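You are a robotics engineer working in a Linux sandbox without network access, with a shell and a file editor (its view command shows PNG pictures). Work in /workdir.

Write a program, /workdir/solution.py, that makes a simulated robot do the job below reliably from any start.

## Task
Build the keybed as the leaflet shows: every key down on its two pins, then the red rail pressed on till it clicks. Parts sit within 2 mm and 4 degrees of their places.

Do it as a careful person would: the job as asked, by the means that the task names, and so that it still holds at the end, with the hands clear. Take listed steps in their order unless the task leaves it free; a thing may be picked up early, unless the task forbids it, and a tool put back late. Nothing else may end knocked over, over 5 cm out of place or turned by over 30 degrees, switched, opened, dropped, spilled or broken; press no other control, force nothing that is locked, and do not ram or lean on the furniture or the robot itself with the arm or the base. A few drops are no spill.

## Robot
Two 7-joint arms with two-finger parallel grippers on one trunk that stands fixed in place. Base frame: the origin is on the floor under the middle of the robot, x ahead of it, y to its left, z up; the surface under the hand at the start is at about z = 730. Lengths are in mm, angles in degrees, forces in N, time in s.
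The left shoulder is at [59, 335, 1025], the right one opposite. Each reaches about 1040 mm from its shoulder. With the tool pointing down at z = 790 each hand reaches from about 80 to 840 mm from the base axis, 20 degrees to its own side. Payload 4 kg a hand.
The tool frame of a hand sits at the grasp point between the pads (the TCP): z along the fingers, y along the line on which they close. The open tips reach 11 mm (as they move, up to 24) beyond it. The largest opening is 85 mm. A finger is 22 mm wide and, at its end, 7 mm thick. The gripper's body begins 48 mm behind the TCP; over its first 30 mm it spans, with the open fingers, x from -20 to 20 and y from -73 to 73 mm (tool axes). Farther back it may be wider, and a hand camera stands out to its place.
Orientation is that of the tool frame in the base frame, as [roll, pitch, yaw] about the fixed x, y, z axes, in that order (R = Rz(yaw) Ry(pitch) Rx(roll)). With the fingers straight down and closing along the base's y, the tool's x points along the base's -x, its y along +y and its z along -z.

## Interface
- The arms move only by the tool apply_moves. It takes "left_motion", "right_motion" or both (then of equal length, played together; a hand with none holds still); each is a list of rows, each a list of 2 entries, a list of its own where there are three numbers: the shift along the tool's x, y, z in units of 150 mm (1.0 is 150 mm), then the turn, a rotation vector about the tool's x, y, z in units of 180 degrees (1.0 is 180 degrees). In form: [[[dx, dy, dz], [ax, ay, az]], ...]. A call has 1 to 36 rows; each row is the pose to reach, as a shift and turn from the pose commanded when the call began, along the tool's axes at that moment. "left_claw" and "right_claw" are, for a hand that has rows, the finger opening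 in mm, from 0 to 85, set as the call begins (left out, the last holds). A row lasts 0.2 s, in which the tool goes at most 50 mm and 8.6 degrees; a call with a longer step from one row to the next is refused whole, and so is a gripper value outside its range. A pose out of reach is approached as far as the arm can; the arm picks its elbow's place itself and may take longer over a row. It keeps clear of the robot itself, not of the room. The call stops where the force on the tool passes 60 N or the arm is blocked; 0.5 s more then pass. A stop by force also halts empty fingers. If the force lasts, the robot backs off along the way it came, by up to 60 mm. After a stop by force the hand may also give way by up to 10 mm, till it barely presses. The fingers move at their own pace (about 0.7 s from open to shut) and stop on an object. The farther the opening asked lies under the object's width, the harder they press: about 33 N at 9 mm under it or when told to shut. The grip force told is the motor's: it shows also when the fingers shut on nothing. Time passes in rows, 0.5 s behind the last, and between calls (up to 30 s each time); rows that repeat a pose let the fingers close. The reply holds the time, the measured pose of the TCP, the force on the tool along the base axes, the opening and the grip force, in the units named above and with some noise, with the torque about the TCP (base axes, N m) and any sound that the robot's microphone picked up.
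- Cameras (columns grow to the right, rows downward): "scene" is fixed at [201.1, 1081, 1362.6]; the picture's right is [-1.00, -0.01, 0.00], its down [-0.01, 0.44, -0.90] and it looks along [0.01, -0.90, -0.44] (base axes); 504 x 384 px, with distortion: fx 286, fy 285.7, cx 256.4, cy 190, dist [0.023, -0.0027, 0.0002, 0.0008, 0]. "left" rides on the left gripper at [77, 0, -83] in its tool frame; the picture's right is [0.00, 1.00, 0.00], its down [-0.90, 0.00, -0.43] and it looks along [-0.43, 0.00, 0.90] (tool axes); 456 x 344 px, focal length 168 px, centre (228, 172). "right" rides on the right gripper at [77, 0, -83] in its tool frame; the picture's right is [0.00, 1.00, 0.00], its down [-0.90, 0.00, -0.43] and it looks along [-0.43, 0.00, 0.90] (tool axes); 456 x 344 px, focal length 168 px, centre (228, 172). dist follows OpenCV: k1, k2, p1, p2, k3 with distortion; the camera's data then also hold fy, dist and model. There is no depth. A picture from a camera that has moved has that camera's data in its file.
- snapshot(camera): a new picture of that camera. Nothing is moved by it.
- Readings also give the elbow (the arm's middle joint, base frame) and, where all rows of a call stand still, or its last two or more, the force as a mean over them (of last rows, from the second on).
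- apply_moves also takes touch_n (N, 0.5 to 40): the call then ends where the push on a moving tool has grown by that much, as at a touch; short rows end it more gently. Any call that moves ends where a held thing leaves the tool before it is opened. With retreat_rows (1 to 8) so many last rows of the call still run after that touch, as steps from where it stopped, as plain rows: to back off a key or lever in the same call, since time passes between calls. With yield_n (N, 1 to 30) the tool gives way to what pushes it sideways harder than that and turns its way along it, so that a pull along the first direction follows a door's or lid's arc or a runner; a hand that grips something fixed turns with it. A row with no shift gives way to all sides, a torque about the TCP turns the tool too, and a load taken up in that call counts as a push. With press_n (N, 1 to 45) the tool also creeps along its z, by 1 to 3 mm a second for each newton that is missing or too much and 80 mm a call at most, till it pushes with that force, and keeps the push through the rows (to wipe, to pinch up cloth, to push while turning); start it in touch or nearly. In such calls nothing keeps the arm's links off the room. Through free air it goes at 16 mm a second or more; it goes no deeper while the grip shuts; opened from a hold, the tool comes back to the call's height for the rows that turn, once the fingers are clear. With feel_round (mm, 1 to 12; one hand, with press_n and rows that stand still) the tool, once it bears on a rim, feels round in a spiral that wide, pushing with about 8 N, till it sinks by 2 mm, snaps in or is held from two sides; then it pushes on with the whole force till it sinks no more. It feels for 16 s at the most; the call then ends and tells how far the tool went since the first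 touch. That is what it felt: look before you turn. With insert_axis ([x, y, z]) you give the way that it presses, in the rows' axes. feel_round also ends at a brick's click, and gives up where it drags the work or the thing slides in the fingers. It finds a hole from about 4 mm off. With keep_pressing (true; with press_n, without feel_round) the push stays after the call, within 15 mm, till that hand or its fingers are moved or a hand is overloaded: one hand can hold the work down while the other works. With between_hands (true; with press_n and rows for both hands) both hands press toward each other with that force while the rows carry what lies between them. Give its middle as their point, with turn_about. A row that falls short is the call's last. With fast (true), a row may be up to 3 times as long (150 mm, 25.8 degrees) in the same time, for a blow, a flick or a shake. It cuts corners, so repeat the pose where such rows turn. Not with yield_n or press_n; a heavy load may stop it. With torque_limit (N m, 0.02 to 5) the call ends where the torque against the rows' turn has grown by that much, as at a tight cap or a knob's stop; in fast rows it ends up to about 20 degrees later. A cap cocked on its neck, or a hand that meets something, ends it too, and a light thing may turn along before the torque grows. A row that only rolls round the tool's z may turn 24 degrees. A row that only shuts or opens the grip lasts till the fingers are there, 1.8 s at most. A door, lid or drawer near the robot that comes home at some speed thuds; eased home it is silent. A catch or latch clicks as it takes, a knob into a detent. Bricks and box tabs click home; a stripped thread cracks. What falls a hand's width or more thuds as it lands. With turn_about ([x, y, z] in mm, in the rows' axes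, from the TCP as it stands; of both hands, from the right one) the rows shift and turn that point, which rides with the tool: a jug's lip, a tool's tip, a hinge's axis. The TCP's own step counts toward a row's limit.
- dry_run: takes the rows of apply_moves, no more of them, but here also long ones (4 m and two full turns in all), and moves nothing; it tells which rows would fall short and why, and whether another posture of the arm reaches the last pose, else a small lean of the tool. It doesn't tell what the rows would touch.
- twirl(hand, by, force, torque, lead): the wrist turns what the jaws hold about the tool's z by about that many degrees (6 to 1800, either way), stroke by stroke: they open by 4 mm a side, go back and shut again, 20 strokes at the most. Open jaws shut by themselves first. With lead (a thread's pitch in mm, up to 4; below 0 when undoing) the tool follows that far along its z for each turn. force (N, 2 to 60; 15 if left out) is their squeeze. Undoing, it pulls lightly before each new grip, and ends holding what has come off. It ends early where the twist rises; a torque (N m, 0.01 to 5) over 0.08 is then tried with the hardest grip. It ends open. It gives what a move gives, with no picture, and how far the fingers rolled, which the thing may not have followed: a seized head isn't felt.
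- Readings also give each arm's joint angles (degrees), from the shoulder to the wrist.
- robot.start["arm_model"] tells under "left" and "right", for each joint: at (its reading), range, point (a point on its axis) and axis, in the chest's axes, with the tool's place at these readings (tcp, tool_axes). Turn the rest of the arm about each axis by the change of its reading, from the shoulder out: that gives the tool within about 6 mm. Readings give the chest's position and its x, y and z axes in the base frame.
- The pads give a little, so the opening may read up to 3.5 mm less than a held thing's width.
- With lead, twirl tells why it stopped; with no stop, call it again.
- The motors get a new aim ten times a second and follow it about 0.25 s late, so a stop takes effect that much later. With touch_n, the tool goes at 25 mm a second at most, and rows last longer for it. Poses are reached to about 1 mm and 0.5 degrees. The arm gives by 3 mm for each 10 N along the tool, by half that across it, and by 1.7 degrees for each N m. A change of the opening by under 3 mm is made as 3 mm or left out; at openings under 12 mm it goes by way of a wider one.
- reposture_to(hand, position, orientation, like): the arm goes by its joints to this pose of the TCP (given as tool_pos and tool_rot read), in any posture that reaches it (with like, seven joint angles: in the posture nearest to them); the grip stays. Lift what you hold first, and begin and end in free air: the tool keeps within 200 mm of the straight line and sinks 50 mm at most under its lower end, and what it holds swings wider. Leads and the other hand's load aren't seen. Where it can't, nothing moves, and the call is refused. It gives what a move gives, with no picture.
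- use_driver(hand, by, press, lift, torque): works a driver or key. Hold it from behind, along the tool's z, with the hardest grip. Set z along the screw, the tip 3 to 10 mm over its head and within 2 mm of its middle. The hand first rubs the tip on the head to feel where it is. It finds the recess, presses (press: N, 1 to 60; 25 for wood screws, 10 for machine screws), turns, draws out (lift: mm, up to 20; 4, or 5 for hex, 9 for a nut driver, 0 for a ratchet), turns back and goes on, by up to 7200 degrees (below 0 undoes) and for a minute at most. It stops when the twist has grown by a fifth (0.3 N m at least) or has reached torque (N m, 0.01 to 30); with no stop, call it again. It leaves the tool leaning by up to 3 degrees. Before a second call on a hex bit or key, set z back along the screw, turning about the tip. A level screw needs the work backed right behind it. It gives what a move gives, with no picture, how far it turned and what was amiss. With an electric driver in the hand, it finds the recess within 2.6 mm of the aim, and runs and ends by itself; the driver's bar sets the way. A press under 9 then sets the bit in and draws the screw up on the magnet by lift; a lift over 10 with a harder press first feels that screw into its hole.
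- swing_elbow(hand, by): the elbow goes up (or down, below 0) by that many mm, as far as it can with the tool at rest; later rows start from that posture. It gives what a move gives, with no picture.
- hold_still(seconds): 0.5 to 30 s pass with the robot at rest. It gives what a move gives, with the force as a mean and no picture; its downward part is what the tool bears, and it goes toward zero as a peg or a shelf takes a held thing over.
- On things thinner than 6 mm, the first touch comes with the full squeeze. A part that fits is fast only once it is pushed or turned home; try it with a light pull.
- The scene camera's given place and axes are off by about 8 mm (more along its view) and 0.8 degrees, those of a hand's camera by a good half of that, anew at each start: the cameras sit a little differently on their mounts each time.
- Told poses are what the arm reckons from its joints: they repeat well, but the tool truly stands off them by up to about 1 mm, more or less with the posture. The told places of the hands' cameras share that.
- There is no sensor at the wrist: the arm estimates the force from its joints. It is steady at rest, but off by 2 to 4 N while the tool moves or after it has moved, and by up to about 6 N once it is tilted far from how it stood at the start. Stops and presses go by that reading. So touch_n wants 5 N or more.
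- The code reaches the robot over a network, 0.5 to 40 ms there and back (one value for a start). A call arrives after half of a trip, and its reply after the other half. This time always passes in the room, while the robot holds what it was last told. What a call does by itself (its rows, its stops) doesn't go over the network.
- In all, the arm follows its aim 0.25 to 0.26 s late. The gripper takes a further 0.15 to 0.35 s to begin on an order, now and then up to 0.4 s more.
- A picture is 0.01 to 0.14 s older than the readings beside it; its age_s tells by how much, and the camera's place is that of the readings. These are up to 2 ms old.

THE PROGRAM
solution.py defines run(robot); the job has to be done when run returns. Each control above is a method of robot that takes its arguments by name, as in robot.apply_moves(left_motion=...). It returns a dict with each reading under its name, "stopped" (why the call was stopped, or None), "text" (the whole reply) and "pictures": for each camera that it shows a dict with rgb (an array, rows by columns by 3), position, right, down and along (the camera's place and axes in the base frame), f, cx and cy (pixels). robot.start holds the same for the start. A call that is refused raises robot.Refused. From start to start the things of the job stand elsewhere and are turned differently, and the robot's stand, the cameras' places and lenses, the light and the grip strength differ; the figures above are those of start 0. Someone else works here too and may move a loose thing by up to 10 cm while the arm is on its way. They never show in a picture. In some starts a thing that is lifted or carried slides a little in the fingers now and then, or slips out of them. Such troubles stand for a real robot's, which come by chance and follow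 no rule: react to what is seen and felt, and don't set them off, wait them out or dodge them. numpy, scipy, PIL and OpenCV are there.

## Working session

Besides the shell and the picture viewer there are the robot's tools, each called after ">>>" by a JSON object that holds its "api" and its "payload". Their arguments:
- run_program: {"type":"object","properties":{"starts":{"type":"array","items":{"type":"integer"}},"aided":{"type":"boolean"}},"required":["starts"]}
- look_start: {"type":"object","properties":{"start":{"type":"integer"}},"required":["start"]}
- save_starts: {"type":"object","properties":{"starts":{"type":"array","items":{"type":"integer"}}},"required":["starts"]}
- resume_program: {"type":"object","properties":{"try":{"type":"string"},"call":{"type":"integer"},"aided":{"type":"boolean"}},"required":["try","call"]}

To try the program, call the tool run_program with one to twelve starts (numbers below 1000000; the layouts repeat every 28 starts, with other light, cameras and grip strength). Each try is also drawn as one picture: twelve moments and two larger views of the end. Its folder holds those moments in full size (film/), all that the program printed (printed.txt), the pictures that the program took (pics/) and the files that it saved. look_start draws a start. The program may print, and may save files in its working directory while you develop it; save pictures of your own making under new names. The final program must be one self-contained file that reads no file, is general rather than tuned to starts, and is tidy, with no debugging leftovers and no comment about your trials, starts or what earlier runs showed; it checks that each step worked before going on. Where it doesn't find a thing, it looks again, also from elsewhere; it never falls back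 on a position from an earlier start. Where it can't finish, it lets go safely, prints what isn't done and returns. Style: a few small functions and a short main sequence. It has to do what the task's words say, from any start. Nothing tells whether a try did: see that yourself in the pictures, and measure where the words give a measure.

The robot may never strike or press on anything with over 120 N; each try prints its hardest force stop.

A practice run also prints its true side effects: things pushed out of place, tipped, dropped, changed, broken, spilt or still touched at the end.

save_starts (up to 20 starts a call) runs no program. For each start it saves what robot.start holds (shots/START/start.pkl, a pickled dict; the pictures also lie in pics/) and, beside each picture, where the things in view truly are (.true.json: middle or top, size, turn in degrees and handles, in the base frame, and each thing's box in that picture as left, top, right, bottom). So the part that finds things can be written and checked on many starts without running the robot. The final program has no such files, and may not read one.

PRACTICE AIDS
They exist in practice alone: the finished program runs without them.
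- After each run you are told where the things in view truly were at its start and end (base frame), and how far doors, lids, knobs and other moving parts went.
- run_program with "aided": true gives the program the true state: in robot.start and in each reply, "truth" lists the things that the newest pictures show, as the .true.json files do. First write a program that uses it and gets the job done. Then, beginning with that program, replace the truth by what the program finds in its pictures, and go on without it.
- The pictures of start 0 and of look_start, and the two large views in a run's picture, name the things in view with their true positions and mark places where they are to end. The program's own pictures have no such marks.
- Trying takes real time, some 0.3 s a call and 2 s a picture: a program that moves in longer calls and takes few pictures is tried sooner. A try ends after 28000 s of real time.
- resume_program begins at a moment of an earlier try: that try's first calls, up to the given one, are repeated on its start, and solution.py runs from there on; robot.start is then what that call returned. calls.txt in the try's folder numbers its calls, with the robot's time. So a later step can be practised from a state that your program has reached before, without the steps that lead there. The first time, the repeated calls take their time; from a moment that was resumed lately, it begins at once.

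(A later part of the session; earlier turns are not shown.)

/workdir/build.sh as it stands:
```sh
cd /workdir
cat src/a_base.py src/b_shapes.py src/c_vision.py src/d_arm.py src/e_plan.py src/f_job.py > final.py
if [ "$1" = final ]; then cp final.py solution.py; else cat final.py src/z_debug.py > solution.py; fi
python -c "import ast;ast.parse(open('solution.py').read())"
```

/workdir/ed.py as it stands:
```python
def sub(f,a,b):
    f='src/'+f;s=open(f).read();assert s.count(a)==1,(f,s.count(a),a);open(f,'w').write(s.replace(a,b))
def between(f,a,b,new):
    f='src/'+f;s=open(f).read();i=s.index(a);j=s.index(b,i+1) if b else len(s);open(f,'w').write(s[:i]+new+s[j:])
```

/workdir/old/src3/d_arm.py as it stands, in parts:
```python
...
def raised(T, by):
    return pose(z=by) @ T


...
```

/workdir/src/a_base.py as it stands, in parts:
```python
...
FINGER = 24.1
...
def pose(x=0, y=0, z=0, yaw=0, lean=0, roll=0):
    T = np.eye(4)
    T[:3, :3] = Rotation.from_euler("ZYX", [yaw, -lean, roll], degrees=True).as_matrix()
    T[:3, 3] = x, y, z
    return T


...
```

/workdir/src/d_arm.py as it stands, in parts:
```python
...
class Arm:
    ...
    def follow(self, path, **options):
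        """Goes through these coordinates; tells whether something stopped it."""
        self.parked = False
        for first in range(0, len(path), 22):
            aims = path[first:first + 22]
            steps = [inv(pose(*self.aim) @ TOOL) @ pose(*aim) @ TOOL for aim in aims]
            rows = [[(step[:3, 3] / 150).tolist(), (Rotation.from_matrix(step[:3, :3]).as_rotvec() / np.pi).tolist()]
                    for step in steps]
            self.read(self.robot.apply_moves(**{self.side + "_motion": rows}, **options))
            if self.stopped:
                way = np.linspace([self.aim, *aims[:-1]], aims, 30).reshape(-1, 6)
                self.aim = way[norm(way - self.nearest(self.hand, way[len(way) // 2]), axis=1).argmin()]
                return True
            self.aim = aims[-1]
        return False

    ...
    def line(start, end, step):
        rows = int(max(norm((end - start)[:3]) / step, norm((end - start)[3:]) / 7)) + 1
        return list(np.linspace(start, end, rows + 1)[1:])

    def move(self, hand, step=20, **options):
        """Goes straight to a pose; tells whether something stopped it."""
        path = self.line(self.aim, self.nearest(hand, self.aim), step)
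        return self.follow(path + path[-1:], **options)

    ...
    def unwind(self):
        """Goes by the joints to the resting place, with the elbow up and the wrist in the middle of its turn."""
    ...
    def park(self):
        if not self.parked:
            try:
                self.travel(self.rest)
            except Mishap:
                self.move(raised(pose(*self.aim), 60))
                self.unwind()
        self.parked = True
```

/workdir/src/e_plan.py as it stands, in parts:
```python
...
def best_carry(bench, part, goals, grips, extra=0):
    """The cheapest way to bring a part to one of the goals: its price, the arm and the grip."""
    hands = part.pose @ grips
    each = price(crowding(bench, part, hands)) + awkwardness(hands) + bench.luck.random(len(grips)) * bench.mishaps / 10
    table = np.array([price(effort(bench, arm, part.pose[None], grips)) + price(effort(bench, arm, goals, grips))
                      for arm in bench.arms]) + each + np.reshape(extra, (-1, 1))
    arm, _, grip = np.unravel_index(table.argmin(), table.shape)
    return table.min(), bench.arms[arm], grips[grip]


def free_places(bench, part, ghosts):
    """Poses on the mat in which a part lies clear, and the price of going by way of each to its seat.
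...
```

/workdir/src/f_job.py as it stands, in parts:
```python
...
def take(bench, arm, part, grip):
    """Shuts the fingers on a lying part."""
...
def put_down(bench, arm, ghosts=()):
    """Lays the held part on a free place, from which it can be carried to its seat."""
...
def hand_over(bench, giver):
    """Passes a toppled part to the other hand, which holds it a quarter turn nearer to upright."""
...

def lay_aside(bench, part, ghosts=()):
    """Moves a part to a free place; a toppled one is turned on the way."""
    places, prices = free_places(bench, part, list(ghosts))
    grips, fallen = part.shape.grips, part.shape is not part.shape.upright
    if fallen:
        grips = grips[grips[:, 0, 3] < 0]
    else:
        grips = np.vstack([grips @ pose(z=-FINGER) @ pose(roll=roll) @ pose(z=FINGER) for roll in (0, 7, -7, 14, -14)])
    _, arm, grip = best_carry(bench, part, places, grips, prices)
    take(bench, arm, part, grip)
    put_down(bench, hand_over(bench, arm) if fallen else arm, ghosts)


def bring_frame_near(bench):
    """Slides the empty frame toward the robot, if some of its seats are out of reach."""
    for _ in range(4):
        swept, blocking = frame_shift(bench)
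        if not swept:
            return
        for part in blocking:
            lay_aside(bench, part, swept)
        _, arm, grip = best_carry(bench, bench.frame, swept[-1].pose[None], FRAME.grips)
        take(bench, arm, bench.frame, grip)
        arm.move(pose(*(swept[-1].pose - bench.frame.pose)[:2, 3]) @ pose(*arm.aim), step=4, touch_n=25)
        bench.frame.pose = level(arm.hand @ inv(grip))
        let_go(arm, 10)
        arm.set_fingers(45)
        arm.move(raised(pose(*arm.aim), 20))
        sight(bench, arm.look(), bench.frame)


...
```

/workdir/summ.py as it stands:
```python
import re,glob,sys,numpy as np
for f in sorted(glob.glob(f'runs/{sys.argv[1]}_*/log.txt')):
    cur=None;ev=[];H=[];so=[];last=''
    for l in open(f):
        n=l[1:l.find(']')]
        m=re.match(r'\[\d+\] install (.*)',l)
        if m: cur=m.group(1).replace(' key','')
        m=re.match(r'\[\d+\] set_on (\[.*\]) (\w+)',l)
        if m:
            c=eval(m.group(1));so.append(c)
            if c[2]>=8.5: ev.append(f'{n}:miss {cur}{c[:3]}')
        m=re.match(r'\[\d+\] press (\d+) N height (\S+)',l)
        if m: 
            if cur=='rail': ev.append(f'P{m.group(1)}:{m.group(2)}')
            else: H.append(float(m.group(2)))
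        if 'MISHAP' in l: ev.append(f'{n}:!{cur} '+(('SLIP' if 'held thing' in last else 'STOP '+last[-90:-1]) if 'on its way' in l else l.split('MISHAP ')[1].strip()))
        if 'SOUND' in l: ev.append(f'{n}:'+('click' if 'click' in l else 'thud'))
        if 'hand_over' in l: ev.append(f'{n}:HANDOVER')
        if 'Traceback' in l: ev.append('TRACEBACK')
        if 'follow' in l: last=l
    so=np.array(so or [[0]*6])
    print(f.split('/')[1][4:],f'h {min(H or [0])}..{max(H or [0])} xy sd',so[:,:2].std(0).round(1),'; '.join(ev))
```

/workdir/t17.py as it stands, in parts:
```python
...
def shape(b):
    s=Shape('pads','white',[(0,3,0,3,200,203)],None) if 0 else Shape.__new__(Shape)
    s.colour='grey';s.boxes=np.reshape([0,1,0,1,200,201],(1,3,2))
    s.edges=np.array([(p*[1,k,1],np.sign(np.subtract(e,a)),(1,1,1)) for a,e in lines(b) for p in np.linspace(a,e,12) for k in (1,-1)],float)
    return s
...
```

```bash
cd /workdir && grep -v survey runs/015_start3/log.txt | grep -B12 -m1 Traceback | cut -c1-260; echo; grep -E "^\[(67[4-9]|68[0-2]|39[0-9])\]" runs/015_start12/log.txt | grep -v survey | cut -c1-260; tail -12 runs/015_start3/calls.txt | cut -c1-300
```

```text
[110]   follow right [330.0, -480.0, 979.2, -89.9, -0.1, 0.1] {'right_claw': 45.0} err [0.1, -0.1, -0.8, 0.0, -0.1, 0.0] stop  F [-1.5, 0.9, -1.8] open 44.9 
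[111]   follow right [473.8, -353.5, 806.1, -118.9, -0.0, 0.0] {} err [-0.5, -0.2, -0.2, 0.1, -0.2, -0.2] stop  F [-1.0, -0.1, -0.4] open 44.9 
[112]   refine view 26 G key moved [-0.2, -0.3, -0.0, 0.0, 0.0, -0.0] at [485.7, -327.8, 730.0, -118.8, 0.0, -0.0] support 0.77
[113]   follow right [473.9, -353.2, 806.0, -118.8, -0.1, -0.1] {'right_claw': 22.23} err [-0.3, -0.2, -0.2, 0.0, -0.1, -0.0] stop  F [-1.1, 0.1, -0.5] open 22.0 
[114]   follow right [473.7, -353.2, 789.1, -118.8, 0.0, -0.0] {} err [-0.1, 0.6, 0.2, 0.0, -0.2, -0.2] stop  F [-1.5, 0.0, -0.5] open 22.0 
[115]   follow right [473.7, -353.2, 761.1, -118.8, 0.0, -0.0] {'touch_n': 8} err [-0.2, 0.4, 0.2, 0.0, -0.2, -0.1] stop  F [-0.7, 0.3, -1.6] open 22.0 
[116]   follow right [473.7, -353.2, 761.1, -118.8, 0.0, -0.0] {'right_claw': 0.0} err [0.2, 0.3, 0.0, 0.0, 0.1, 0.1] stop  F [-1.0, 0.6, -0.8] open 12.1 
[118]   follow right [455.1, -61.6, 797.2, -160.1, 0.1, 55.0] {} err [-0.4, -0.4, -0.2, 0.0, -0.1, -0.0] stop  F [0.3, -0.4, -0.4] open 12.1 
[118] DROP free G key [490.2, -74.9, 777.6, -160.0, -0.0, 55.0]
[119]   follow right [455.3, -61.5, 797.0, -160.0, 0.0, 55.0] {'right_claw': 37.1} err [-0.1, -0.2, -0.1, 0.0, -0.0, -0.0] stop  F [0.3, -0.5, -0.1] open 36.7 
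[120]   follow right [455.3, -61.5, 825.0, -160.0, 0.0, 55.0] {} err [-0.0, 0.3, 0.3, -0.1, -0.1, -0.0] stop  F [0.4, -0.5, -1.4] open 36.7 
[128] MISHAP too many mishaps
[129] Traceback (most recent call last):

[390]   follow left [568.2, -41.6, 759.4, 50.0, -30.0, 0.0] {'left_claw': 0.0} err [0.9, -0.3, 0.4, 0.2, -0.0, -0.0] stop  F [-1.3, 3.2, 1.1] open 27.9 
[390] hand_over left
[391]   follow left [482.1, 10.6, 845.9, -22.2, -20.7, -49.1] {} err [0.1, -0.3, 0.6, -0.1, -0.1, 0.1] stop  F [-1.1, 2.3, 1.0] open 27.9 
[392]   follow right [330.0, -480.0, 979.8, -89.9, 0.0, 0.1] {'right_claw': 25.5} err [-0.1, 0.2, -0.3, 0.0, -0.0, 0.1] stop  F [0.2, 0.1, 2.2] open 25.6 
[393]   follow right [462.7, -68.6, 892.0, -183.5, -3.5, -45.1] {} err [-1.0, 0.4, -0.5, -0.3, 0.2, 0.2] stop  F [-1.4, -5.1, 0.5] open 25.6 
[394]   follow right [467.9, -26.3, 849.7, -183.5, -3.5, -45.1] {'touch_n': 8} err [-0.7, -0.6, 16.8, 0.1, -0.0, -0.2] stop row 11 (right hand): the force on the tool change F [-3.3, -4.4, -0.1] open 26.0 
[395]   follow right [462.7, -68.6, 892.0, -183.5, -3.5, -45.1] {} err [-0.3, -0.1, 0.3, 0.0, -0.1, -0.2] stop  F [-3.5, -5.5, -2.6] open 25.6 
[395] MISHAP the black key cannot be passed to the other hand
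[396]   follow right [330.0, -480.0, 980.0, -90.0, -0.0, 0.0] {} err [0.2, -0.6, -0.7, -0.0, -0.2, 0.2] stop  F [-3.6, -0.7, 0.3] open 25.6 
[396] put_down left
[397]   follow left [500.8, 15.3, 789.3, 40.0, -30.0, 0.0] {} err [4.8, 1.6, -0.7, 0.1, 0.3, 0.0] stop  F [-0.1, 2.2, 1.9] open 27.9 [7.3, 61.1, -28.2, 70.7, -2.4, 65.0, 116.4]
[398]   follow left [500.8, 15.3, 758.3, 40.0, -30.0, 0.0] {'touch_n': 6} err [1.0, 0.9, 2.0, 0.1, 0.2, 0.0] stop  F [-0.9, 2.8, 6.4] open 27.9 
[399]   follow left [500.8, 15.3, 758.3, 40.0, -30.0, 0.0] {'left_claw': 37.9} err [1.0, 0.9, 2.0, 0.1, 0.2, 0.0] stop  F [-0.2, 1.9, 2.4] open 38.0 
[674] hunt A key from [490.0, -75.0, 730.0, 0.0, -0.0, 0.0] within 110: [489.0, -75.0, 729.0, -0.0, -2.0, 1.0] roll 90 support 0.65 25s
[674] lay_aside A key
[674] take left A key at [489.2, -74.5, 729.1, -0.2, -2.3, 1.1] grip [-9.0, -8.5, 27.1, 180.0, -0.0, 0.0]
[675]   follow right [330.0, -480.0, 980.0, -90.0, -0.0, 0.0] {} err [0.5, 0.0, -0.5, 0.2, -0.2, -0.3] stop  F [-2.4, -1.0, 0.0] open 84.8 
[676]   follow left [330.2, 479.8, 980.4, 89.9, 0.0, 0.1] {'left_claw': 45.0} err [0.2, -0.0, 0.4, -0.0, 0.0, 0.1] stop  F [-0.1, 1.1, 0.6] open 45.2 
[678]   follow left [481.2, -83.5, 801.3, 179.8, 2.3, -1.1] {} err [8.9, -24.6, 62.0, -3.5, -0.2, 0.2] stop  F [-1.0, 0.8, 1.2] open 45.2 [72.6, 86.6, 115.6, 73.1, 86.6, -117.5, -175.5]
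[678] MISHAP the left arm was stopped on its way
[679]   follow left [330.0, 480.0, 980.0, 90.0, -0.0, 0.0] {} err [17.1, -15.2, 30.5, -1.9, 0.1, -0.3] stop  F [-0.9, 0.2, 0.3] open 45.2 [39.2, 23.2, 94.5, 109.3, 155.7, -73.8, -25.3]
[679] MISHAP the left arm was stopped on its way
[680]   follow left [337.6, 488.6, 1055.2, 89.0, 0.0, -0.2] {} err [8.3, -8.4, 15.0, -0.9, -0.2, 0.0] stop  F [-0.3, 0.5, 0.7] open 45.2 [43.8, 21.0, 100.3, 100.4, 159.1, -83.9, -28.6]
[682]   follow left [329.9, 480.1, 980.1, 90.1, 0.1, 0.1] {'left_claw': 85.0} err [-0.0, 0.0, 0.0, -0.0, -0.0, -0.0] stop  F [-2.0, 2.2, 0.5] open 85.2 
113 236.2 s apply_moves
114 237.1 s apply_moves
115 239.4 s apply_moves
116 240.7 s apply_moves
117 245.6 s apply_moves
118 247.3 s apply_moves
119 248.6 s apply_moves
120 250.1 s apply_moves
121 255.2 s apply_moves
122 257.1 s apply_moves
123 257.1 s snapshot
124 261.6 s apply_moves
```

```bash
cd /workdir && python - <<'E'
from ed import *
sub('d_arm.py','''        self.parked = False
        for first''','''        self.parked = False
        path = [aim for leg in zip([self.aim, *path], path) for aim in self.line(*leg, 45)]
        for first''')
sub('d_arm.py','''                self.move(raised(pose(*self.aim), 60))
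                self.unwind()
''','''                self.move(raised(pose(*self.aim), 60))
            self.unwind()
''')
sub('e_plan.py','''+ each + np.reshape(extra, (-1, 1))''','''+ each + extra''')
between('f_job.py','def lay_aside(','def bring_frame_near','''def leaves_room(grips):
    """Which grips on a toppled part leave room for the other hand."""
    return (grips[..., 0, 3] < 0) & (grips[..., 0, 2] < 0.1)


def lay_aside(bench, part, ghosts=()):
    """Moves a part to a free place; a toppled one is turned on the way."""
    places, prices = free_places(bench, part, list(ghosts))
    grips, fallen = part.shape.grips, part.shape is not part.shape.upright
    if not fallen:
        grips = np.vstack([grips @ pose(z=-FINGER) @ pose(roll=roll) @ pose(z=FINGER) for roll in (0, 7, -7, 14, -14)])
    _, arm, grip = best_carry(bench, part, places, grips, prices[:, None] + 3 * (fallen & ~leaves_room(grips)))
    take(bench, arm, part, grip)
    put_down(bench, hand_over(bench, arm) if fallen and leaves_room(grip) else arm, ghosts)


''')
E
sh build.sh
```

```text
(no output)
```

>>> {"api": "run_program", "payload": {"starts": [65,72,74,75,77,78,80,83]}}

```text
start 65: the program ran to its end; ended at 1009 s after 496 calls; force stops 0; side effects: none; picture: runs/016_start65/film.png
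truly, at the start (base frame, mm): keybed frame middle [731.0, -160.0, 747.0], turned -89.0 degrees; low c piano key middle [513.0, -157.0, 738.0], turned -92.0 degrees; black piano key middle [595.0, 158.0, 744.0], turned 138.0 degrees; d piano key middle [456.0, -4.0, 738.0], turned 167.0 degrees; black piano key middle [445.0, -466.0, 744.0], turned 22.0 degrees; e piano key middle [544.0, -306.0, 738.0], turned -104.0 degrees; f piano key middle [494.0, -105.0, 738.0], turned -93.0 degrees; black piano key middle [591.0, -25.0, 744.0], turned 112.0 degrees; g piano key middle [563.0, -376.0, 738.0], turned 84.0 degrees; black piano key middle [445.0, 182.0, 744.0], turned -19.0 degrees; a piano key middle [501.0, 194.0, 738.0], turned 6.0 degrees; black piano key middle [757.0, 84.0, 744.0], turned 37.0 degrees; b piano key middle [551.0, -207.0, 738.0], turned -100.0 degrees; high c piano key middle [720.0, 168.0, 738.0], turned -81.0 degrees; key rail middle [730.0, -414.0, 739.0], turned 103.0 degrees; claw arm middle [505.0, 301.0, 759.0], turned -75.0 degrees
truly, at the end (base frame, mm): keybed frame middle [699.0, -148.0, 747.0], turned -89.0 degrees; low c piano key middle [702.0, -66.0, 751.0], turned -89.0 degrees; black piano key middle [727.0, -172.0, 757.0], turned -89.0 degrees; d piano key middle [702.0, -90.0, 751.0], turned -89.0 degrees; black piano key middle [726.0, -75.0, 757.0], turned -89.0 degrees; e piano key middle [702.0, -113.0, 751.0], turned -89.0 degrees; f piano key middle [702.0, -136.0, 751.0], turned -90.0 degrees; black piano key middle [727.0, -144.0, 757.0], turned -89.0 degrees; g piano key middle [702.0, -160.0, 751.0], turned -89.0 degrees; black piano key middle [726.0, -103.0, 757.0], turned -90.0 degrees; a piano key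 middle [703.0, -184.0, 751.0], turned -89.0 degrees; black piano key middle [727.0, -198.0, 757.0], turned -89.0 degrees; b piano key middle [703.0, -207.0, 751.0], turned -89.0 degrees; high c piano key middle [703.0, -230.0, 751.0], turned -89.0 degrees; key rail middle [763.0, -147.0, 763.0], turned -89.0 degrees; brown mailer left front ear middle [475.0, -574.0, 731.0], turned to -0.0 degrees (shut 90.0, open 0.0)
truly, parts that move: brown mailer left front ear turns from 90 (shut) to 0 (open) degrees: -0 at the start, -0 to -0 on the way, -0 at the end; brown mailer left inner wall turns from 90 (shut) to 0 (open) degrees: -0 at the start, -0 to -0 on the way, -0 at the end; brown mailer left lid wing turns from 90 (shut) to 0 (open) degrees: 0 at the start, 0 to 0 on the way, 0 at the end; brown mailer left outer wall turns from 90 (shut) to 0 (open) degrees: -0 at the start, -0 to -0 on the way, -0 at the end; brown mailer left wall top turns from 90 (shut) to 0 (open) degrees: -0 at the start, -0 to -0 on the way, -0 at the end; brown mailer left back ear turns from 90 (shut) to 0 (open) degrees: 0 at the start, 0 to 0 on the way, 0 at the end
Trying again: the fingers came down on something at the frame
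Trying again: the right arm was stopped on its way

start 72: the program ran to its end; ended at 745 s after 370 calls; force stops 0; side effects: none; picture: runs/016_start72/film.png
truly, at the start (base frame, mm): keybed frame middle [655.0, -35.0, 747.0], turned 3.0 degrees; low c piano key middle [450.0, -50.0, 738.0], turned -89.0 degrees; black piano key middle [413.0, 193.0, 744.0], turned -99.0 degrees; d piano key middle [520.0, 105.0, 738.0], turned -78.0 degrees; black piano key middle [727.0, -394.0, 744.0], turned 157.0 degrees; e piano key middle [646.0, -158.0, 738.0], turned 94.0 degrees; f piano key middle [440.0, 30.0, 738.0], turned -90.0 degrees; black piano key middle [421.0, 315.0, 744.0], turned 27.0 degrees; g piano key middle [457.0, -265.0, 738.0], turned 86.0 degrees; black piano key middle [761.0, 169.0, 744.0], turned -17.0 degrees; a piano key middle [710.0, 275.0, 738.0], turned 103.0 degrees; black piano key middle [684.0, 174.0, 744.0], turned 73.0 degrees; b piano key middle [642.0, -261.0, 738.0], turned 74.0 degrees; high c piano key middle [449.0, -172.0, 738.0], turned -132.0 degrees; key rail middle [473.0, -344.0, 739.0], turned 0.0 degrees; bent model leg middle [566.0, 385.0, 769.0], turned -70.0 degrees
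truly, at the end (base frame, mm): keybed frame middle [655.0, -35.0, 747.0], turned 3.0 degrees; low c piano key middle [573.0, -36.0, 751.0], turned 3.0 degrees; black piano key middle [581.0, -11.0, 757.0], turned 2.0 degrees; d piano key middle [596.0, -35.0, 751.0], turned 3.0 degrees; black piano key middle [678.0, -7.0, 757.0], turned 3.0 degrees; e piano key middle [620.0, -34.0, 751.0], turned 3.0 degrees; f piano key middle [644.0, -32.0, 751.0], turned 2.0 degrees; black piano key middle [650.0, -8.0, 757.0], turned 3.0 degrees; g piano key middle [667.0, -31.0, 751.0], turned 2.0 degrees; black piano key middle [705.0, -5.0, 757.0], turned 3.0 degrees; a piano key middle [690.0, -30.0, 751.0], turned 2.0 degrees; black piano key middle [610.0, -9.0, 757.0], turned 3.0 degrees; b piano key middle [714.0, -29.0, 751.0], turned 2.0 degrees; high c piano key middle [737.0, -28.0, 751.0], turned 3.0 degrees; key rail middle [652.0, 29.0, 763.0], turned -177.0 degrees; brown mailer left front ear middle [425.0, -474.0, 731.0], turned to -0.0 degrees (shut 90.0, open 0.0)
truly, parts that move: brown mailer left front ear turns from 90 (shut) to 0 (open) degrees: -0 at the start, -0 to -0 on the way, -0 at the end; brown mailer left inner wall turns from 90 (shut) to 0 (open) degrees: -0 at the start, -0 to -0 on the way, -0 at the end; brown mailer left lid wing turns from 90 (shut) to 0 (open) degrees: 0 at the start, 0 to 0 on the way, 0 at the end; brown mailer right front ear turns from 90 (shut) to 0 (open) degrees: -0 at the start, -0 to -0 on the way, -0 at the end

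start 74: the program ran to its end; ended at 869 s after 430 calls; force stops 0; side effects: none; picture: runs/016_start74/film.png
truly, at the start (base frame, mm): keybed frame middle [737.0, -13.0, 747.0], turned -80.0 degrees; low c piano key middle [514.0, -66.0, 738.0], turned -75.0 degrees; black piano key middle [549.0, 45.0, 744.0], turned 99.0 degrees; d piano key middle [514.0, 100.0, 738.0], turned -83.0 degrees; black piano key middle [488.0, -304.0, 744.0], turned 38.0 degrees; e piano key middle [534.0, -141.0, 738.0], turned -102.0 degrees; f piano key middle [531.0, -1.0, 738.0], turned -87.0 degrees; black piano key middle [537.0, 289.0, 744.0], turned 138.0 degrees; g piano key middle [500.0, -218.0, 738.0], turned -89.0 degrees; black piano key middle [683.0, 240.0, 744.0], turned 91.0 degrees; a piano key middle [495.0, 179.0, 738.0], turned -108.0 degrees; black piano key middle [604.0, 234.0, 744.0], turned -175.0 degrees; b piano key middle [775.0, -252.0, 738.0], turned 0.0 degrees; high c piano key middle [781.0, 245.0, 738.0], turned -23.0 degrees; key rail middle [634.0, -304.0, 739.0], turned 75.0 degrees; claw arm middle [505.0, 401.0, 759.0], turned -75.0 degrees
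truly, at the end (base frame, mm): keybed frame middle [725.0, -12.0, 747.0], turned -78.0 degrees; low c piano key middle [712.0, 69.0, 751.0], turned -78.0 degrees; black piano key middle [757.0, -29.0, 757.0], turned -78.0 degrees; d piano key middle [716.0, 47.0, 751.0], turned -78.0 degrees; black piano key middle [751.0, -2.0, 757.0], turned -78.0 degrees; e piano key middle [721.0, 23.0, 751.0], turned -78.0 degrees; f piano key middle [726.0, 1.0, 751.0], turned -78.0 degrees; black piano key middle [743.0, 37.0, 757.0], turned -78.0 degrees; g piano key middle [731.0, -22.0, 751.0], turned -78.0 degrees; black piano key middle [762.0, -55.0, 757.0], turned -78.0 degrees; a piano key middle [736.0, -45.0, 751.0], turned -78.0 degrees; black piano key middle [738.0, 65.0, 757.0], turned -78.0 degrees; b piano key middle [741.0, -68.0, 751.0], turned -78.0 degrees; high c piano key middle [745.0, -92.0, 751.0], turned -78.0 degrees; key rail middle [788.0, 1.0, 763.0], turned 102.0 degrees; brown mailer left front ear middle [475.0, -474.0, 731.0], turned to -0.0 degrees (shut 90.0, open 0.0)
truly, parts that move: brown mailer left front ear turns from 90 (shut) to 0 (open) degrees: -0 at the start, -0 to -0 on the way, -0 at the end; brown mailer left inner wall turns from 90 (shut) to 0 (open) degrees: -0 at the start, -0 to -0 on the way, -0 at the end; brown mailer left lid wing turns from 90 (shut) to 0 (open) degrees: 0 at the start, 0 to 0 on the way, 0 at the end; brown mailer front wall turns from 90 (shut) to 0 (open) degrees: 0 at the start, 0 to 0 on the way, 0 at the end; brown mailer left wall top turns from 90 (shut) to 0 (open) degrees: -0 at the start, -0 to -0 on the way, -0 at the end; brown mailer left back ear turns from 90 (shut) to 0 (open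) degrees: 0 at the start, 0 to 0 on the way, 0 at the end

start 75: the program ran to its end; ended at 772 s after 388 calls; force stops 0; side effects: none; picture: runs/016_start75/film.png
truly, at the start (base frame, mm): keybed frame middle [671.0, -102.0, 747.0], turned -76.0 degrees; low c piano key middle [462.0, -105.0, 738.0], turned -86.0 degrees; black piano key middle [458.0, 256.0, 744.0], turned -46.0 degrees; d piano key middle [444.0, 59.0, 738.0], turned -76.0 degrees; black piano key middle [368.0, -347.0, 744.0], turned 11.0 degrees; e piano key middle [459.0, -228.0, 738.0], turned 88.0 degrees; f piano key middle [450.0, -53.0, 738.0], turned -88.0 degrees; black piano key middle [670.0, 214.0, 744.0], turned 173.0 degrees; g piano key middle [485.0, -378.0, 738.0], turned 120.0 degrees; black piano key middle [769.0, 129.0, 744.0], turned -6.0 degrees; a piano key middle [467.0, 168.0, 738.0], turned 93.0 degrees; black piano key middle [693.0, 77.0, 744.0], turned 73.0 degrees; b piano key middle [459.0, -164.0, 738.0], turned -82.0 degrees; high c piano key middle [452.0, 3.0, 738.0], turned -92.0 degrees; key rail middle [649.0, -379.0, 739.0], turned 55.0 degrees; brown mailer left inner wall middle [495.0, -450.0, 731.0], turned to -0.0 degrees (shut 90.0, open 0.0)
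truly, at the end (base frame, mm): keybed frame middle [671.0, -102.0, 747.0], turned -76.0 degrees; low c piano key middle [654.0, -22.0, 751.0], turned -76.0 degrees; black piano key middle [680.0, -25.0, 757.0], turned -75.0 degrees; d piano key middle [660.0, -45.0, 751.0], turned -76.0 degrees; black piano key middle [697.0, -92.0, 757.0], turned -76.0 degrees; e piano key middle [666.0, -66.0, 751.0], turned -76.0 degrees; f piano key middle [672.0, -90.0, 751.0], turned -76.0 degrees; black piano key middle [687.0, -52.0, 757.0], turned -75.0 degrees; g piano key middle [677.0, -113.0, 751.0], turned -76.0 degrees; black piano key middle [710.0, -144.0, 757.0], turned -76.0 degrees; a piano key middle [683.0, -135.0, 751.0], turned -76.0 degrees; black piano key middle [704.0, -118.0, 757.0], turned -76.0 degrees; b piano key middle [689.0, -158.0, 751.0], turned -76.0 degrees; high c piano key middle [695.0, -181.0, 751.0], turned -76.0 degrees; key rail middle [733.0, -87.0, 763.0], turned -76.0 degrees; brown mailer left front ear middle [425.0, -524.0, 731.0], turned to -0.0 degrees (shut 90.0, open 0.0)
truly, parts that move: brown mailer left inner wall turns from 90 (shut) to 0 (open) degrees: -0 at the start, -0 to -0 on the way, -0 at the end; brown mailer left front ear turns from 90 (shut) to 0 (open) degrees: -0 at the start, -0 to -0 on the way, -0 at the end; brown mailer left lid wing turns from 90 (shut) to 0 (open) degrees: 0 at the start, 0 to 0 on the way, 0 at the end; brown mailer left wall top turns from 90 (shut) to 0 (open) degrees: -0 at the start, -0 to -0 on the way, -0 at the end; brown mailer front wall turns from 90 (shut) to 0 (open) degrees: 0 at the start, 0 to 0 on the way, 0 at the end

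start 77: the program ran to its end; ended at 742 s after 372 calls; force stops 0; side effects: none; picture: runs/016_start77/film.png
truly, at the start (base frame, mm): keybed frame middle [718.0, -19.0, 747.0], turned -75.0 degrees; low c piano key middle [525.0, -48.0, 738.0], turned -90.0 degrees; black piano key middle [651.0, 240.0, 744.0], turned -126.0 degrees; d piano key middle [497.0, 317.0, 738.0], turned 120.0 degrees; black piano key middle [468.0, -250.0, 744.0], turned -45.0 degrees; e piano key middle [509.0, -160.0, 738.0], turned -87.0 degrees; f piano key middle [509.0, -4.0, 738.0], turned -92.0 degrees; black piano key middle [413.0, 200.0, 744.0], turned 174.0 degrees; g piano key middle [585.0, -284.0, 738.0], turned -70.0 degrees; black piano key middle [659.0, 299.0, 744.0], turned -89.0 degrees; a piano key middle [514.0, 143.0, 738.0], turned -92.0 degrees; black piano key middle [861.0, 187.0, 744.0], turned -34.0 degrees; b piano key middle [484.0, -89.0, 738.0], turned -91.0 degrees; high c piano key middle [511.0, 72.0, 738.0], turned -66.0 degrees; key rail middle [742.0, -283.0, 739.0], turned -90.0 degrees; claw arm middle [505.0, 401.0, 759.0], turned -75.0 degrees
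truly, at the end (base frame, mm): keybed frame middle [718.0, -19.0, 747.0], turned -75.0 degrees; low c piano key middle [700.0, 62.0, 751.0], turned -75.0 degrees; black piano key middle [733.0, 32.0, 757.0], turned -75.0 degrees; d piano key middle [705.0, 39.0, 751.0], turned -75.0 degrees; black piano key middle [751.0, -35.0, 757.0], turned -75.0 degrees; e piano key middle [711.0, 16.0, 751.0], turned -75.0 degrees; f piano key middle [718.0, -6.0, 751.0], turned -75.0 degrees; black piano key middle [744.0, -9.0, 757.0], turned -75.0 degrees; g piano key middle [724.0, -29.0, 751.0], turned -75.0 degrees; black piano key middle [726.0, 59.0, 757.0], turned -75.0 degrees; a piano key middle [730.0, -52.0, 751.0], turned -75.0 degrees; black piano key middle [757.0, -61.0, 757.0], turned -75.0 degrees; b piano key middle [736.0, -74.0, 751.0], turned -75.0 degrees; high c piano key middle [742.0, -97.0, 751.0], turned -75.0 degrees; key rail middle [780.0, -3.0, 763.0], turned -75.0 degrees; brown mailer left front ear middle [475.0, -474.0, 731.0], turned to -0.0 degrees (shut 90.0, open 0.0)
truly, parts that move: brown mailer left front ear turns from 90 (shut) to 0 (open) degrees: -0 at the start, -0 to -0 on the way, -0 at the end; brown mailer left inner wall turns from 90 (shut) to 0 (open) degrees: -0 at the start, -0 to -0 on the way, -0 at the end; brown mailer left lid wing turns from 90 (shut) to 0 (open) degrees: 0 at the start, 0 to 0 on the way, 0 at the end

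start 78: the program ran to its end; ended at 1812 s after 855 calls; force stops 0; side effects: none; picture: runs/016_start78/film.png
truly, at the start (base frame, mm): keybed frame middle [721.0, -158.0, 747.0], turned -80.0 degrees; low c piano key middle [528.0, -168.0, 738.0], turned -95.0 degrees; black piano key middle [769.0, 95.0, 744.0], turned -116.0 degrees; d piano key middle [519.0, -59.0, 738.0], turned -84.0 degrees; black piano key middle [445.0, -388.0, 744.0], turned -110.0 degrees; e piano key middle [477.0, -327.0, 738.0], turned 78.0 degrees; f piano key middle [662.0, -332.0, 738.0], turned -107.0 degrees; black piano key middle [675.0, 4.0, 744.0], turned 75.0 degrees; g piano key middle [415.0, -135.0, 738.0], turned 2.0 degrees; black piano key middle [540.0, 157.0, 744.0], turned -7.0 degrees; a piano key middle [589.0, 68.0, 738.0], turned -100.0 degrees; black piano key middle [473.0, 73.0, 744.0], turned -22.0 degrees; b piano key middle [665.0, -509.0, 738.0], turned 111.0 degrees; high c piano key middle [535.0, -116.0, 738.0], turned -90.0 degrees; key rail middle [618.0, -426.0, 739.0], turned 5.0 degrees; brown mailer left inner wall middle [545.0, -550.0, 731.0], turned to -0.0 degrees (shut 90.0, open 0.0)
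truly, at the end (base frame, mm): keybed frame middle [694.0, -145.0, 747.0], turned -85.0 degrees; low c piano key middle [690.0, -63.0, 751.0], turned -85.0 degrees; d piano key middle [692.0, -87.0, 751.0], turned -86.0 degrees; e piano key middle [695.0, -110.0, 751.0], turned -85.0 degrees; f piano key middle [696.0, -133.0, 751.0], turned -85.0 degrees; high c piano key middle [704.0, -226.0, 751.0], turned -85.0 degrees; key rail middle [758.0, -140.0, 763.0], turned -85.0 degrees; model hip block middle [515.0, 390.0, 742.0], turned -78.0 degrees; brown mailer left front ear middle [475.0, -624.0, 731.0], turned to -0.0 degrees (shut 90.0, open 0.0); brown mailer left inner wall middle [545.0, -550.0, 731.0], turned to -0.0 degrees (shut 90.0, open 0.0); brown mailer left wall top middle [545.0, -580.0, 731.0], turned to -0.0 degrees (shut 90.0, open 0.0); brown mailer left outer wall middle [545.0, -611.0, 731.0], turned to -0.0 degrees (shut 90.0, open 0.0); claw arm middle [505.0, 251.0, 759.0], turned -75.0 degrees; brown mailer front wall middle [474.0, -715.0, 731.0], turned to 0.0 degrees (shut 90.0, open 0.0); brown mailer middle [545.0, -715.0, 731.0], turned -90.0 degrees; brown mailer left back ear middle [615.0, -624.0, 731.0], turned to 0.0 degrees (shut 90.0, open 0.0)
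truly, parts that move: brown mailer left inner wall turns from 90 (shut) to 0 (open) degrees: -0 at the start, -0 to -0 on the way, -0 at the end; brown mailer left lid wing turns from 90 (shut) to 0 (open) degrees: 0 at the start, 0 to 0 on the way, 0 at the end; brown mailer left wall top turns from 90 (shut) to 0 (open) degrees: -0 at the start, -0 to -0 on the way, -0 at the end; brown mailer left back ear turns from 90 (shut) to 0 (open) degrees: 0 at the start, 0 to 0 on the way, 0 at the end; brown mailer left outer wall turns from 90 (shut) to 0 (open) degrees: -0 at the start, -0 to -0 on the way, -0 at the end; brown mailer left front ear turns from 90 (shut) to 0 (open) degrees: -0 at the start, -0 to -0 on the way, -0 at the end; brown mailer front wall turns from 90 (shut) to 0 (open) degrees: 0 at the start, 0 to 0 on the way, 0 at the end
Trying again: the right arm was stopped on its way
Trying again: the right arm was stopped on its way
Trying again: the right arm was stopped on its way
Trying again: the fingers came down on something at the black key
Trying again: the fingers came down on something at the black key
Trying again: the right arm was stopped on its way

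start 80: the program ran to its end; ended at 2075 s after 1013 calls; force stops 0; side effects: none; picture: runs/016_start80/film.png
truly, at the start (base frame, mm): keybed frame middle [733.0, 36.0, 747.0], turned -97.0 degrees; low c piano key middle [466.0, -281.0, 738.0], turned 138.0 degrees; black piano key middle [703.0, 286.0, 744.0], turned -86.0 degrees; d piano key middle [484.0, 177.0, 738.0], turned -88.0 degrees; black piano key middle [772.0, -284.0, 744.0], turned -81.0 degrees; e piano key middle [500.0, -119.0, 738.0], turned -89.0 degrees; f piano key middle [558.0, 30.0, 738.0], turned -70.0 degrees; black piano key middle [774.0, -146.0, 744.0], turned -106.0 degrees; g piano key middle [535.0, -172.0, 738.0], turned -88.0 degrees; black piano key middle [547.0, 266.0, 744.0], turned 98.0 degrees; a piano key middle [463.0, 328.0, 738.0], turned -178.0 degrees; black piano key middle [667.0, 220.0, 744.0], turned 143.0 degrees; b piano key middle [483.0, -45.0, 738.0], turned -94.0 degrees; high c piano key middle [548.0, 106.0, 738.0], turned -86.0 degrees; key rail middle [739.0, -203.0, 739.0], turned -5.0 degrees; bent model leg middle [616.0, 435.0, 769.0], turned -70.0 degrees
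truly, at the end (base frame, mm): keybed frame middle [708.0, 16.0, 747.0], turned -90.0 degrees; low c piano key middle [711.0, 99.0, 751.0], turned -90.0 degrees; black piano key middle [735.0, 88.0, 757.0], turned -90.0 degrees; d piano key middle [711.0, 75.0, 751.0], turned -90.0 degrees; black piano key middle [735.0, -7.0, 757.0], turned -90.0 degrees; e piano key middle [711.0, 51.0, 751.0], turned -90.0 degrees; f piano key middle [711.0, 27.0, 751.0], turned -90.0 degrees; black piano key middle [735.0, 20.0, 757.0], turned -90.0 degrees; g piano key middle [711.0, 4.0, 751.0], turned -90.0 degrees; black piano key middle [735.0, 61.0, 757.0], turned -90.0 degrees; a piano key middle [711.0, -19.0, 751.0], turned -90.0 degrees; black piano key middle [735.0, -34.0, 757.0], turned -90.0 degrees; b piano key middle [711.0, -42.0, 751.0], turned -90.0 degrees; high c piano key middle [711.0, -67.0, 751.0], turned -90.0 degrees; key rail middle [665.0, -226.0, 739.0], turned 140.0 degrees; brown mailer front wall middle [474.0, -515.0, 731.0], turned to 0.0 degrees (shut 90.0, open 0.0)
truly, parts that move: brown mailer front wall turns from 90 (shut) to 0 (open) degrees: 0 at the start, 0 to 0 on the way, 0 at the end; brown mailer left wall top turns from 90 (shut) to 0 (open) degrees: -0 at the start, -0 to -0 on the way, -0 at the end; brown mailer left outer wall turns from 90 (shut) to 0 (open) degrees: -0 at the start, -0 to -0 on the way, -0 at the end; brown mailer left inner wall turns from 90 (shut) to 0 (open) degrees: -0 at the start, -0 to -0 on the way, -0 at the end; brown mailer left lid wing turns from 90 (shut) to 0 (open) degrees: 0 at the start, 0 to 0 on the way, 0 at the end; brown mailer left back ear turns from 90 (shut) to 0 (open) degrees: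 0 at the start, 0 to 0 on the way, 0 at the end; brown mailer tuck flap turns from 90 (shut) to 0 (open) degrees: -0 at the start, -0 to -0 on the way, -0 at the end; brown mailer left front ear turns from 90 (shut) to 0 (open) degrees: -0 at the start, -0 to -0 on the way, -0 at the end
Trying again: the rail cannot be brought to its seat
Trying again: the rail cannot be brought to its seat
Trying again: the rail cannot be brought to its seat
Trying again: the rail cannot be brought to its seat
Trying again: the rail cannot be brought to its seat
Trying again: the rail cannot be brought to its seat
Trying again: the rail cannot be brought to its seat
Trying again: the rail cannot be brought to its seat
Not done: rail

start 83: the program ran to its end; ended at 1712 s after 807 calls; force stops 0; side effects: none; picture: runs/016_start83/film.png
truly, at the start (base frame, mm): keybed frame middle [764.0, -244.0, 747.0], turned -174.0 degrees; low c piano key middle [809.0, -18.0, 738.0], turned 169.0 degrees; black piano key middle [681.0, 10.0, 744.0], turned 5.0 degrees; d piano key middle [541.0, 5.0, 738.0], turned -88.0 degrees; black piano key middle [556.0, -269.0, 744.0], turned -94.0 degrees; e piano key middle [727.0, -466.0, 738.0], turned -82.0 degrees; f piano key middle [609.0, -120.0, 738.0], turned -94.0 degrees; black piano key middle [670.0, 102.0, 744.0], turned 59.0 degrees; g piano key middle [555.0, -313.0, 738.0], turned -93.0 degrees; black piano key middle [671.0, 199.0, 744.0], turned 24.0 degrees; a piano key middle [547.0, 94.0, 738.0], turned -71.0 degrees; black piano key middle [788.0, 162.0, 744.0], turned 44.0 degrees; b piano key middle [560.0, -216.0, 738.0], turned -95.0 degrees; high c piano key middle [547.0, -53.0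, 738.0], turned -93.0 degrees; key rail middle [719.0, -385.0, 739.0], turned -2.0 degrees; brown mailer left inner wall middle [595.0, -500.0, 731.0], turned to -0.0 degrees (shut 90.0, open 0.0)
truly, at the end (base frame, mm): keybed frame middle [668.0, -244.0, 747.0], turned -173.0 degrees; low c piano key middle [750.0, -238.0, 751.0], turned -174.0 degrees; black piano key middle [716.0, -266.0, 757.0], turned -173.0 degrees; d piano key middle [727.0, -240.0, 751.0], turned -174.0 degrees; black piano key middle [744.0, -263.0, 757.0], turned -174.0 degrees; e piano key middle [704.0, -243.0, 751.0], turned -173.0 degrees; f piano key middle [681.0, -245.0, 751.0], turned -174.0 degrees; black piano key middle [675.0, -271.0, 757.0], turned -173.0 degrees; g piano key middle [657.0, -248.0, 751.0], turned -173.0 degrees; black piano key middle [648.0, -274.0, 757.0], turned -174.0 degrees; a piano key middle [634.0, -251.0, 751.0], turned -173.0 degrees; black piano key middle [622.0, -276.0, 757.0], turned -173.0 degrees; b piano key middle [610.0, -253.0, 751.0], turned -173.0 degrees; high c piano key middle [587.0, -257.0, 751.0], turned -174.0 degrees; key rail middle [676.0, -307.0, 763.0], turned 7.0 degrees; brown mailer left front ear middle [525.0, -574.0, 731.0], turned to -0.0 degrees (shut 90.0, open 0.0)
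truly, parts that move: brown mailer left inner wall turns from 90 (shut) to 0 (open) degrees: -0 at the start, -0 to -0 on the way, -0 at the end; brown mailer left front ear turns from 90 (shut) to 0 (open) degrees: -0 at the start, -0 to -0 on the way, -0 at the end; brown mailer left lid wing turns from 90 (shut) to 0 (open) degrees: 0 at the start, 0 to 0 on the way, 0 at the end
Trying again: the A key is not in the fingers
Trying again: the left arm was stopped on its way
Trying again: the left arm was stopped on its way
Trying again: the left arm was stopped on its way
Trying again: the right arm was stopped on its way
Trying again: the right arm was stopped on its way
```

```bash
cd /workdir; python summ.py 016; grep -E "frame_shift|install rail|lay_aside|take|put_down|MISHAP" runs/016_start80/log.txt | tail -50 | head -24| cut -c1-200; grep -E "frame_shift|frame at|refine.*frame" runs/016_start80/log.txt | head -12 | cut -c1-200
```

```text
start65 h -0.5..0.1 xy sd [0.4 0.3] 68:!None the fingers came down on something at the frame; 410:!rail SLIP; P33:4.7; P40:0.4; 489:thud; P40:0.1
start72 h -0.4..0.0 xy sd [0.3 0.2] 352:miss rail[0.2, -0.2, 10.4]; 363:thud; P33:0.1
start74 h -0.5..-0.1 xy sd [0.4 0.3] 397:miss rail[-0.1, 0.6, 9.0]; 402:miss rail[0.5, 0.5, 8.8]; 407:miss rail[-1.1, -0.4, 10.6]; 419:thud; P33:2.6; P40:-0.2
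start75 h -0.6..0.6 xy sd [0.4 0.5] 369:miss rail[-0.3, -0.2, 8.8]; 380:thud; P33:-0.1
start77 h -0.7..0.0 xy sd [0.3 0.4] 349:miss rail[-0.8, 0.3, 10.2]; 361:thud; P33:1.6; P40:-0.2
start78 h -0.4..-0.1 xy sd [0.4 0.3] 155:!F SLIP; 211:HANDOVER; 374:!black SLIP; 523:!black SLIP; 580:!black the fingers came down on something at the black key; 636:!black the fingers came down on something at the black key; 693:HANDOVER; 781:!rail SLIP; 848:thud; P33:0.0
start80 h -0.5..0.1 xy sd [0.3 0.2] 419:!rail the rail cannot be brought to its seat; 503:!rail the rail cannot be brought to its seat; 584:!rail the rail cannot be brought to its seat; 669:!rail the rail cannot be brought to its seat; 756:!rail the rail cannot be brought to its seat; 837:!rail the rail cannot be brought to its seat; 923:!rail the rail cannot be brought to its seat; 1006:!rail the rail cannot be brought to its seat; 1006:!rail too many mishaps
start83 h -1.0..-0.7 xy sd [0.3 0.3] 216:!A the A key is not in the fingers; 392:!black SLIP; 449:HANDOVER; 450:!black SLIP; 508:HANDOVER; 599:!black SLIP; 655:!black SLIP; 711:!black SLIP; 789:miss rail[0.7, 0.8, 10.9]; 800:thud; P33:-0.6
[650] put_down right
[656] lay_aside rail
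[656] take right rail at [690.0, -225.0, 730.0, -40.0, -0.0, 0.0] grip [24.0, 0.0, 32.1, 0.0, -0.0, 0.0]
[663] put_down right
[669] MISHAP the rail cannot be brought to its seat
[716] install rail
[716] lay_aside rail
[716] take right rail at [690.5, -225.7, 730.2, 60.0, 0.0, -0.0] grip [-75.0, 0.0, 32.1, 0.0, -0.0, 0.0]
[724] put_down right
[730] lay_aside rail
[730] take right rail at [690.0, -225.0, 730.0, -40.0, -0.0, 0.0] grip [-75.0, 0.0, 32.1, 180.0, -0.0, 0.0]
[738] put_down right
[743] lay_aside rail
[743] take right rail at [665.0, -225.0, 730.0, -80.0, -0.0, 0.0] grip [21.9, 0.0, 33.0, 180.0, -5.0, 0.0]
[751] put_down right
[756] MISHAP the rail cannot be brought to its seat
[802] install rail
[802] lay_aside rail
[802] take right rail at [691.2, -224.8, 730.1, 60.3, 0.0, -0.0] grip [-72.9, 0.0, 33.0, 0.0, -5.0, 0.0]
[810] put_down right
[814] lay_aside rail
[814] take right rail at [690.0, -225.0, 730.0, 60.0, -0.0, 0.0] grip [-75.0, 0.0, 32.1, 180.0, -0.0, 0.0]
[822] put_down right
[826] lay_aside rail
[50] frame_shift ([722.3, 36.3, 730.6, -7.3, -0.0, 0.0], []) 0s
[50] take left frame at [732.3, 36.3, 730.6, -7.3, -0.0, 0.0] grip [-26.2, 103.6, 40.1, 180.0, -10.0, 0.0]
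[55]   refine view 20 frame moved [-0.4, -0.3, 0.1, 0.1, -0.0, -0.0] at [731.9, 36.0, 730.1, -7.3, -0.0, -0.0] support 0.69
[65]   refine view 21 frame moved [0.5, -0.2, 0.1, 0.3, -0.0, -0.0] at [728.4, 37.5, 730.1, -6.1, -0.0, -0.0] support 0.75
[65] frame_shift ([708.4, 37.5, 730.1, -6.1, -0.0, -0.0], []) 0s
[65] take left frame at [728.4, 37.5, 730.1, -6.1, -0.0, -0.0] grip [-24.1, 103.6, 39.5, 180.0, -5.0, 0.0]
[68]   refine view 22 frame moved [-0.1, 0.0, 0.1, 0.0, -0.0, -0.0] at [728.4, 37.5, 730.1, -6.0, -0.0, -0.0] support 0.73
[78]   refine view 23 frame moved [1.6, 0.6, 0.1, 1.5, -0.0, -0.0] at [716.7, 39.8, 730.1, -3.2, -0.0, -0.0] support 0.66
[78] frame_shift ([706.7, 19.8, 730.1, -3.2, -0.0, -0.0], []) 0s
[78] take left frame at [716.7, 39.8, 730.1, -3.2, -0.0, -0.0] grip [-24.1, 103.6, 39.5, 180.0, -5.0, 0.0]
[81]   refine view 24 frame moved [-0.1, -0.1, 0.1, -0.0, -0.0, -0.0] at [716.7, 39.7, 730.1, -3.2, -0.0, -0.0] support 0.65
[91]   refine view 25 frame moved [0.2, -0.7, 0.1, 0.3, -0.0, -0.0] at [711.8, 28.2, 730.1, -1.6, -0.0, -0.0] support 0.75
```

```bash
cd /workdir && grep -E "^\[(5[0-9]|6[0-9]|7[0-9]|8[0-9]|9[0-9]|10[0-5])\]" runs/016_start80/log.txt | grep -E "touch_n': 25|frame_shift|refine" | cut -c1-230; echo; grep -E "^\[(5[0-9]|6[0-9]|7[0-9]|8[0-9]|9[0-9]|1[0-3][0-9])\]" runs/016_start65/log.txt | grep -E "touch_n|frame_shift|refine.*frame|take|MISHAP" | cut -c1-230 | head -24
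```

```text
[50] frame_shift ([722.3, 36.3, 730.6, -7.3, -0.0, 0.0], []) 0s
[55]   refine view 20 frame moved [-0.4, -0.3, 0.1, 0.1, -0.0, -0.0] at [731.9, 36.0, 730.1, -7.3, -0.0, -0.0] support 0.69
[60]   follow left [709.4, 142.4, 770.2, 172.7, -10.0, 0.0] {'touch_n': 25} err [-3.4, -1.7, -0.4, 0.9, -0.4, -0.1] stop  F [7.0, 0.5, -0.6] open 17.2 [14.9, 58.8, -3.7, 63.9, 6.7, 47.3, -14.4]
[65]   refine view 21 frame moved [0.5, -0.2, 0.1, 0.3, -0.0, -0.0] at [728.4, 37.5, 730.1, -6.1, -0.0, -0.0] support 0.75
[65] frame_shift ([708.4, 37.5, 730.1, -6.1, -0.0, -0.0], []) 0s
[68]   refine view 22 frame moved [-0.1, 0.0, 0.1, 0.0, -0.0, -0.0] at [728.4, 37.5, 730.1, -6.0, -0.0, -0.0] support 0.73
[73]   follow left [695.3, 143.1, 769.5, 174.0, -5.0, 0.0] {'touch_n': 25} err [-3.7, -2.0, -0.6, 1.3, -0.4, -0.0] stop  F [5.1, -0.1, 0.5] open 17.6 [15.0, 60.2, -3.6, 59.8, 5.1, 54.8, -14.7]
[78]   refine view 23 frame moved [1.6, 0.6, 0.1, 1.5, -0.0, -0.0] at [716.7, 39.8, 730.1, -3.2, -0.0, -0.0] support 0.66
[78] frame_shift ([706.7, 19.8, 730.1, -3.2, -0.0, -0.0], []) 0s
[81]   refine view 24 frame moved [-0.1, -0.1, 0.1, -0.0, -0.0, -0.0] at [716.7, 39.7, 730.1, -3.2, -0.0, -0.0] support 0.65
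[86]   follow left [688.5, 124.7, 769.5, 176.8, -5.0, 0.0] {'touch_n': 25} err [-1.9, -8.4, -0.6, 1.2, -0.1, -0.6] stop  F [2.7, 10.2, 1.5] open 17.2 [17.2, 60.0, -2.1, 60.3, 4.6, 55.0, -18.7]
[91]   refine view 25 frame moved [0.2, -0.7, 0.1, 0.3, -0.0, -0.0] at [711.8, 28.2, 730.1, -1.6, -0.0, -0.0] support 0.75
[91] frame_shift ([701.8, 8.2, 730.1, -1.6, -0.0, -0.0], ['F key']) 0s
[95]   refine view 26 F key moved [0.0, -0.3, -0.0, 0.2, 0.0, 0.0] at [557.7, 29.4, 730.0, 19.8, 0.0, 0.0] support 0.75

[50] frame_shift ([690.4, -159.8, 730.2, 1.2, -0.0, -0.0], ['B key']) 0s
[50] take right B key at [551.3, -207.0, 730.1, -9.6, 0.0, -0.0] grip [0.0, -5.0, 31.1, 0.0, -0.0, 0.0]
[56]   follow right [550.4, -212.2, 761.1, -9.5, 0.0, -0.0] {'touch_n': 8} err [-0.0, -0.2, 0.3, -0.2, -0.2, 0.2] stop  F [0.4, 0.3, 0.3] open 22.1 
[59]   follow right [536.8, -228.9, 760.5, -40.0, 0.3, 0.0] {'touch_n': 6} err [0.5, 0.6, 1.1, -0.1, 0.1, 0.2] stop  F [0.9, 0.8, 2.0] open 12.2 
[61] take right frame at [730.4, -159.8, 730.2, 1.2, -0.0, -0.0] grip [-22.0, -103.6, 38.6, 180.0, -0.0, 0.0]
[65]   refine view 21 frame moved [-5.1, -4.3, -0.0, 0.9, 0.0, -0.0] at [725.4, -164.2, 730.0, 2.1, 0.0, -0.0] support 0.29
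[68]   follow right [707.2, -268.6, 768.6, -177.9, -0.0, 0.0] {'touch_n': 8} err [0.5, -0.3, 9.2, -0.2, 0.0, -0.0] stop row 9 (right hand): the force on the tool changed F [-0.7, -0.3, 1.2] open 27.2 
[68] MISHAP the fingers came down on something at the frame
[114] frame_shift ([693.0, -147.2, 730.1, 2.2, -0.0, -0.0], []) 0s
[114] take right frame at [703.0, -147.2, 730.1, 2.2, -0.0, -0.0] grip [-22.0, -103.6, 38.6, 180.0, -0.0, 0.0]
[117]   refine view 42 frame moved [-0.0, 0.0, 0.1, -0.0, -0.0, 0.0] at [703.0, -147.2, 730.1, 2.1, -0.0, 0.0] support 0.74
[120]   follow right [684.9, -251.6, 768.7, -177.9, 0.0, -0.0] {'touch_n': 8} err [-0.3, 0.2, 0.7, -0.0, -0.1, 0.1] stop  F [-0.2, 2.6, 0.2] open 26.9 
[122]   follow right [674.9, -251.6, 768.7, -177.9, 0.0, -0.0] {'touch_n': 25} err [-2.9, 0.5, 0.8, -1.0, -0.5, 0.0] stop  F [4.7, 3.6, 0.1] open 17.3 [7.1, 57.7, 0.0, 65.1, 0.2, 56.6, -6.1]
[127]   refine view 43 frame moved [0.5, -0.2, 0.1, -0.5, -0.0, 0.0] at [698.6, -148.1, 730.1, 0.6, -0.0, 0.0] support 0.72
[127] frame_shift (None, []) 0s
[127] take left C3 key at [512.5, -156.4, 730.1, -2.0, -0.0, 0.0] grip [3.8, 4.7, 33.5, 0.0, 25.0, 0.0]
[136]   follow left [516.1, -151.2, 763.5, -1.9, 25.0, 0.0] {'touch_n': 8} err [-0.2, 1.2, -1.7, -0.2, -0.2, 0.0] stop  F [0.4, -0.5, -2.0] open 23.0 
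[139]   refine view 45 frame moved [-0.6, 0.3, -0.0, -0.0, -0.0, 0.0] at [698.0, -147.8, 730.0, 0.6, -0.0, 0.0] support 0.61
```

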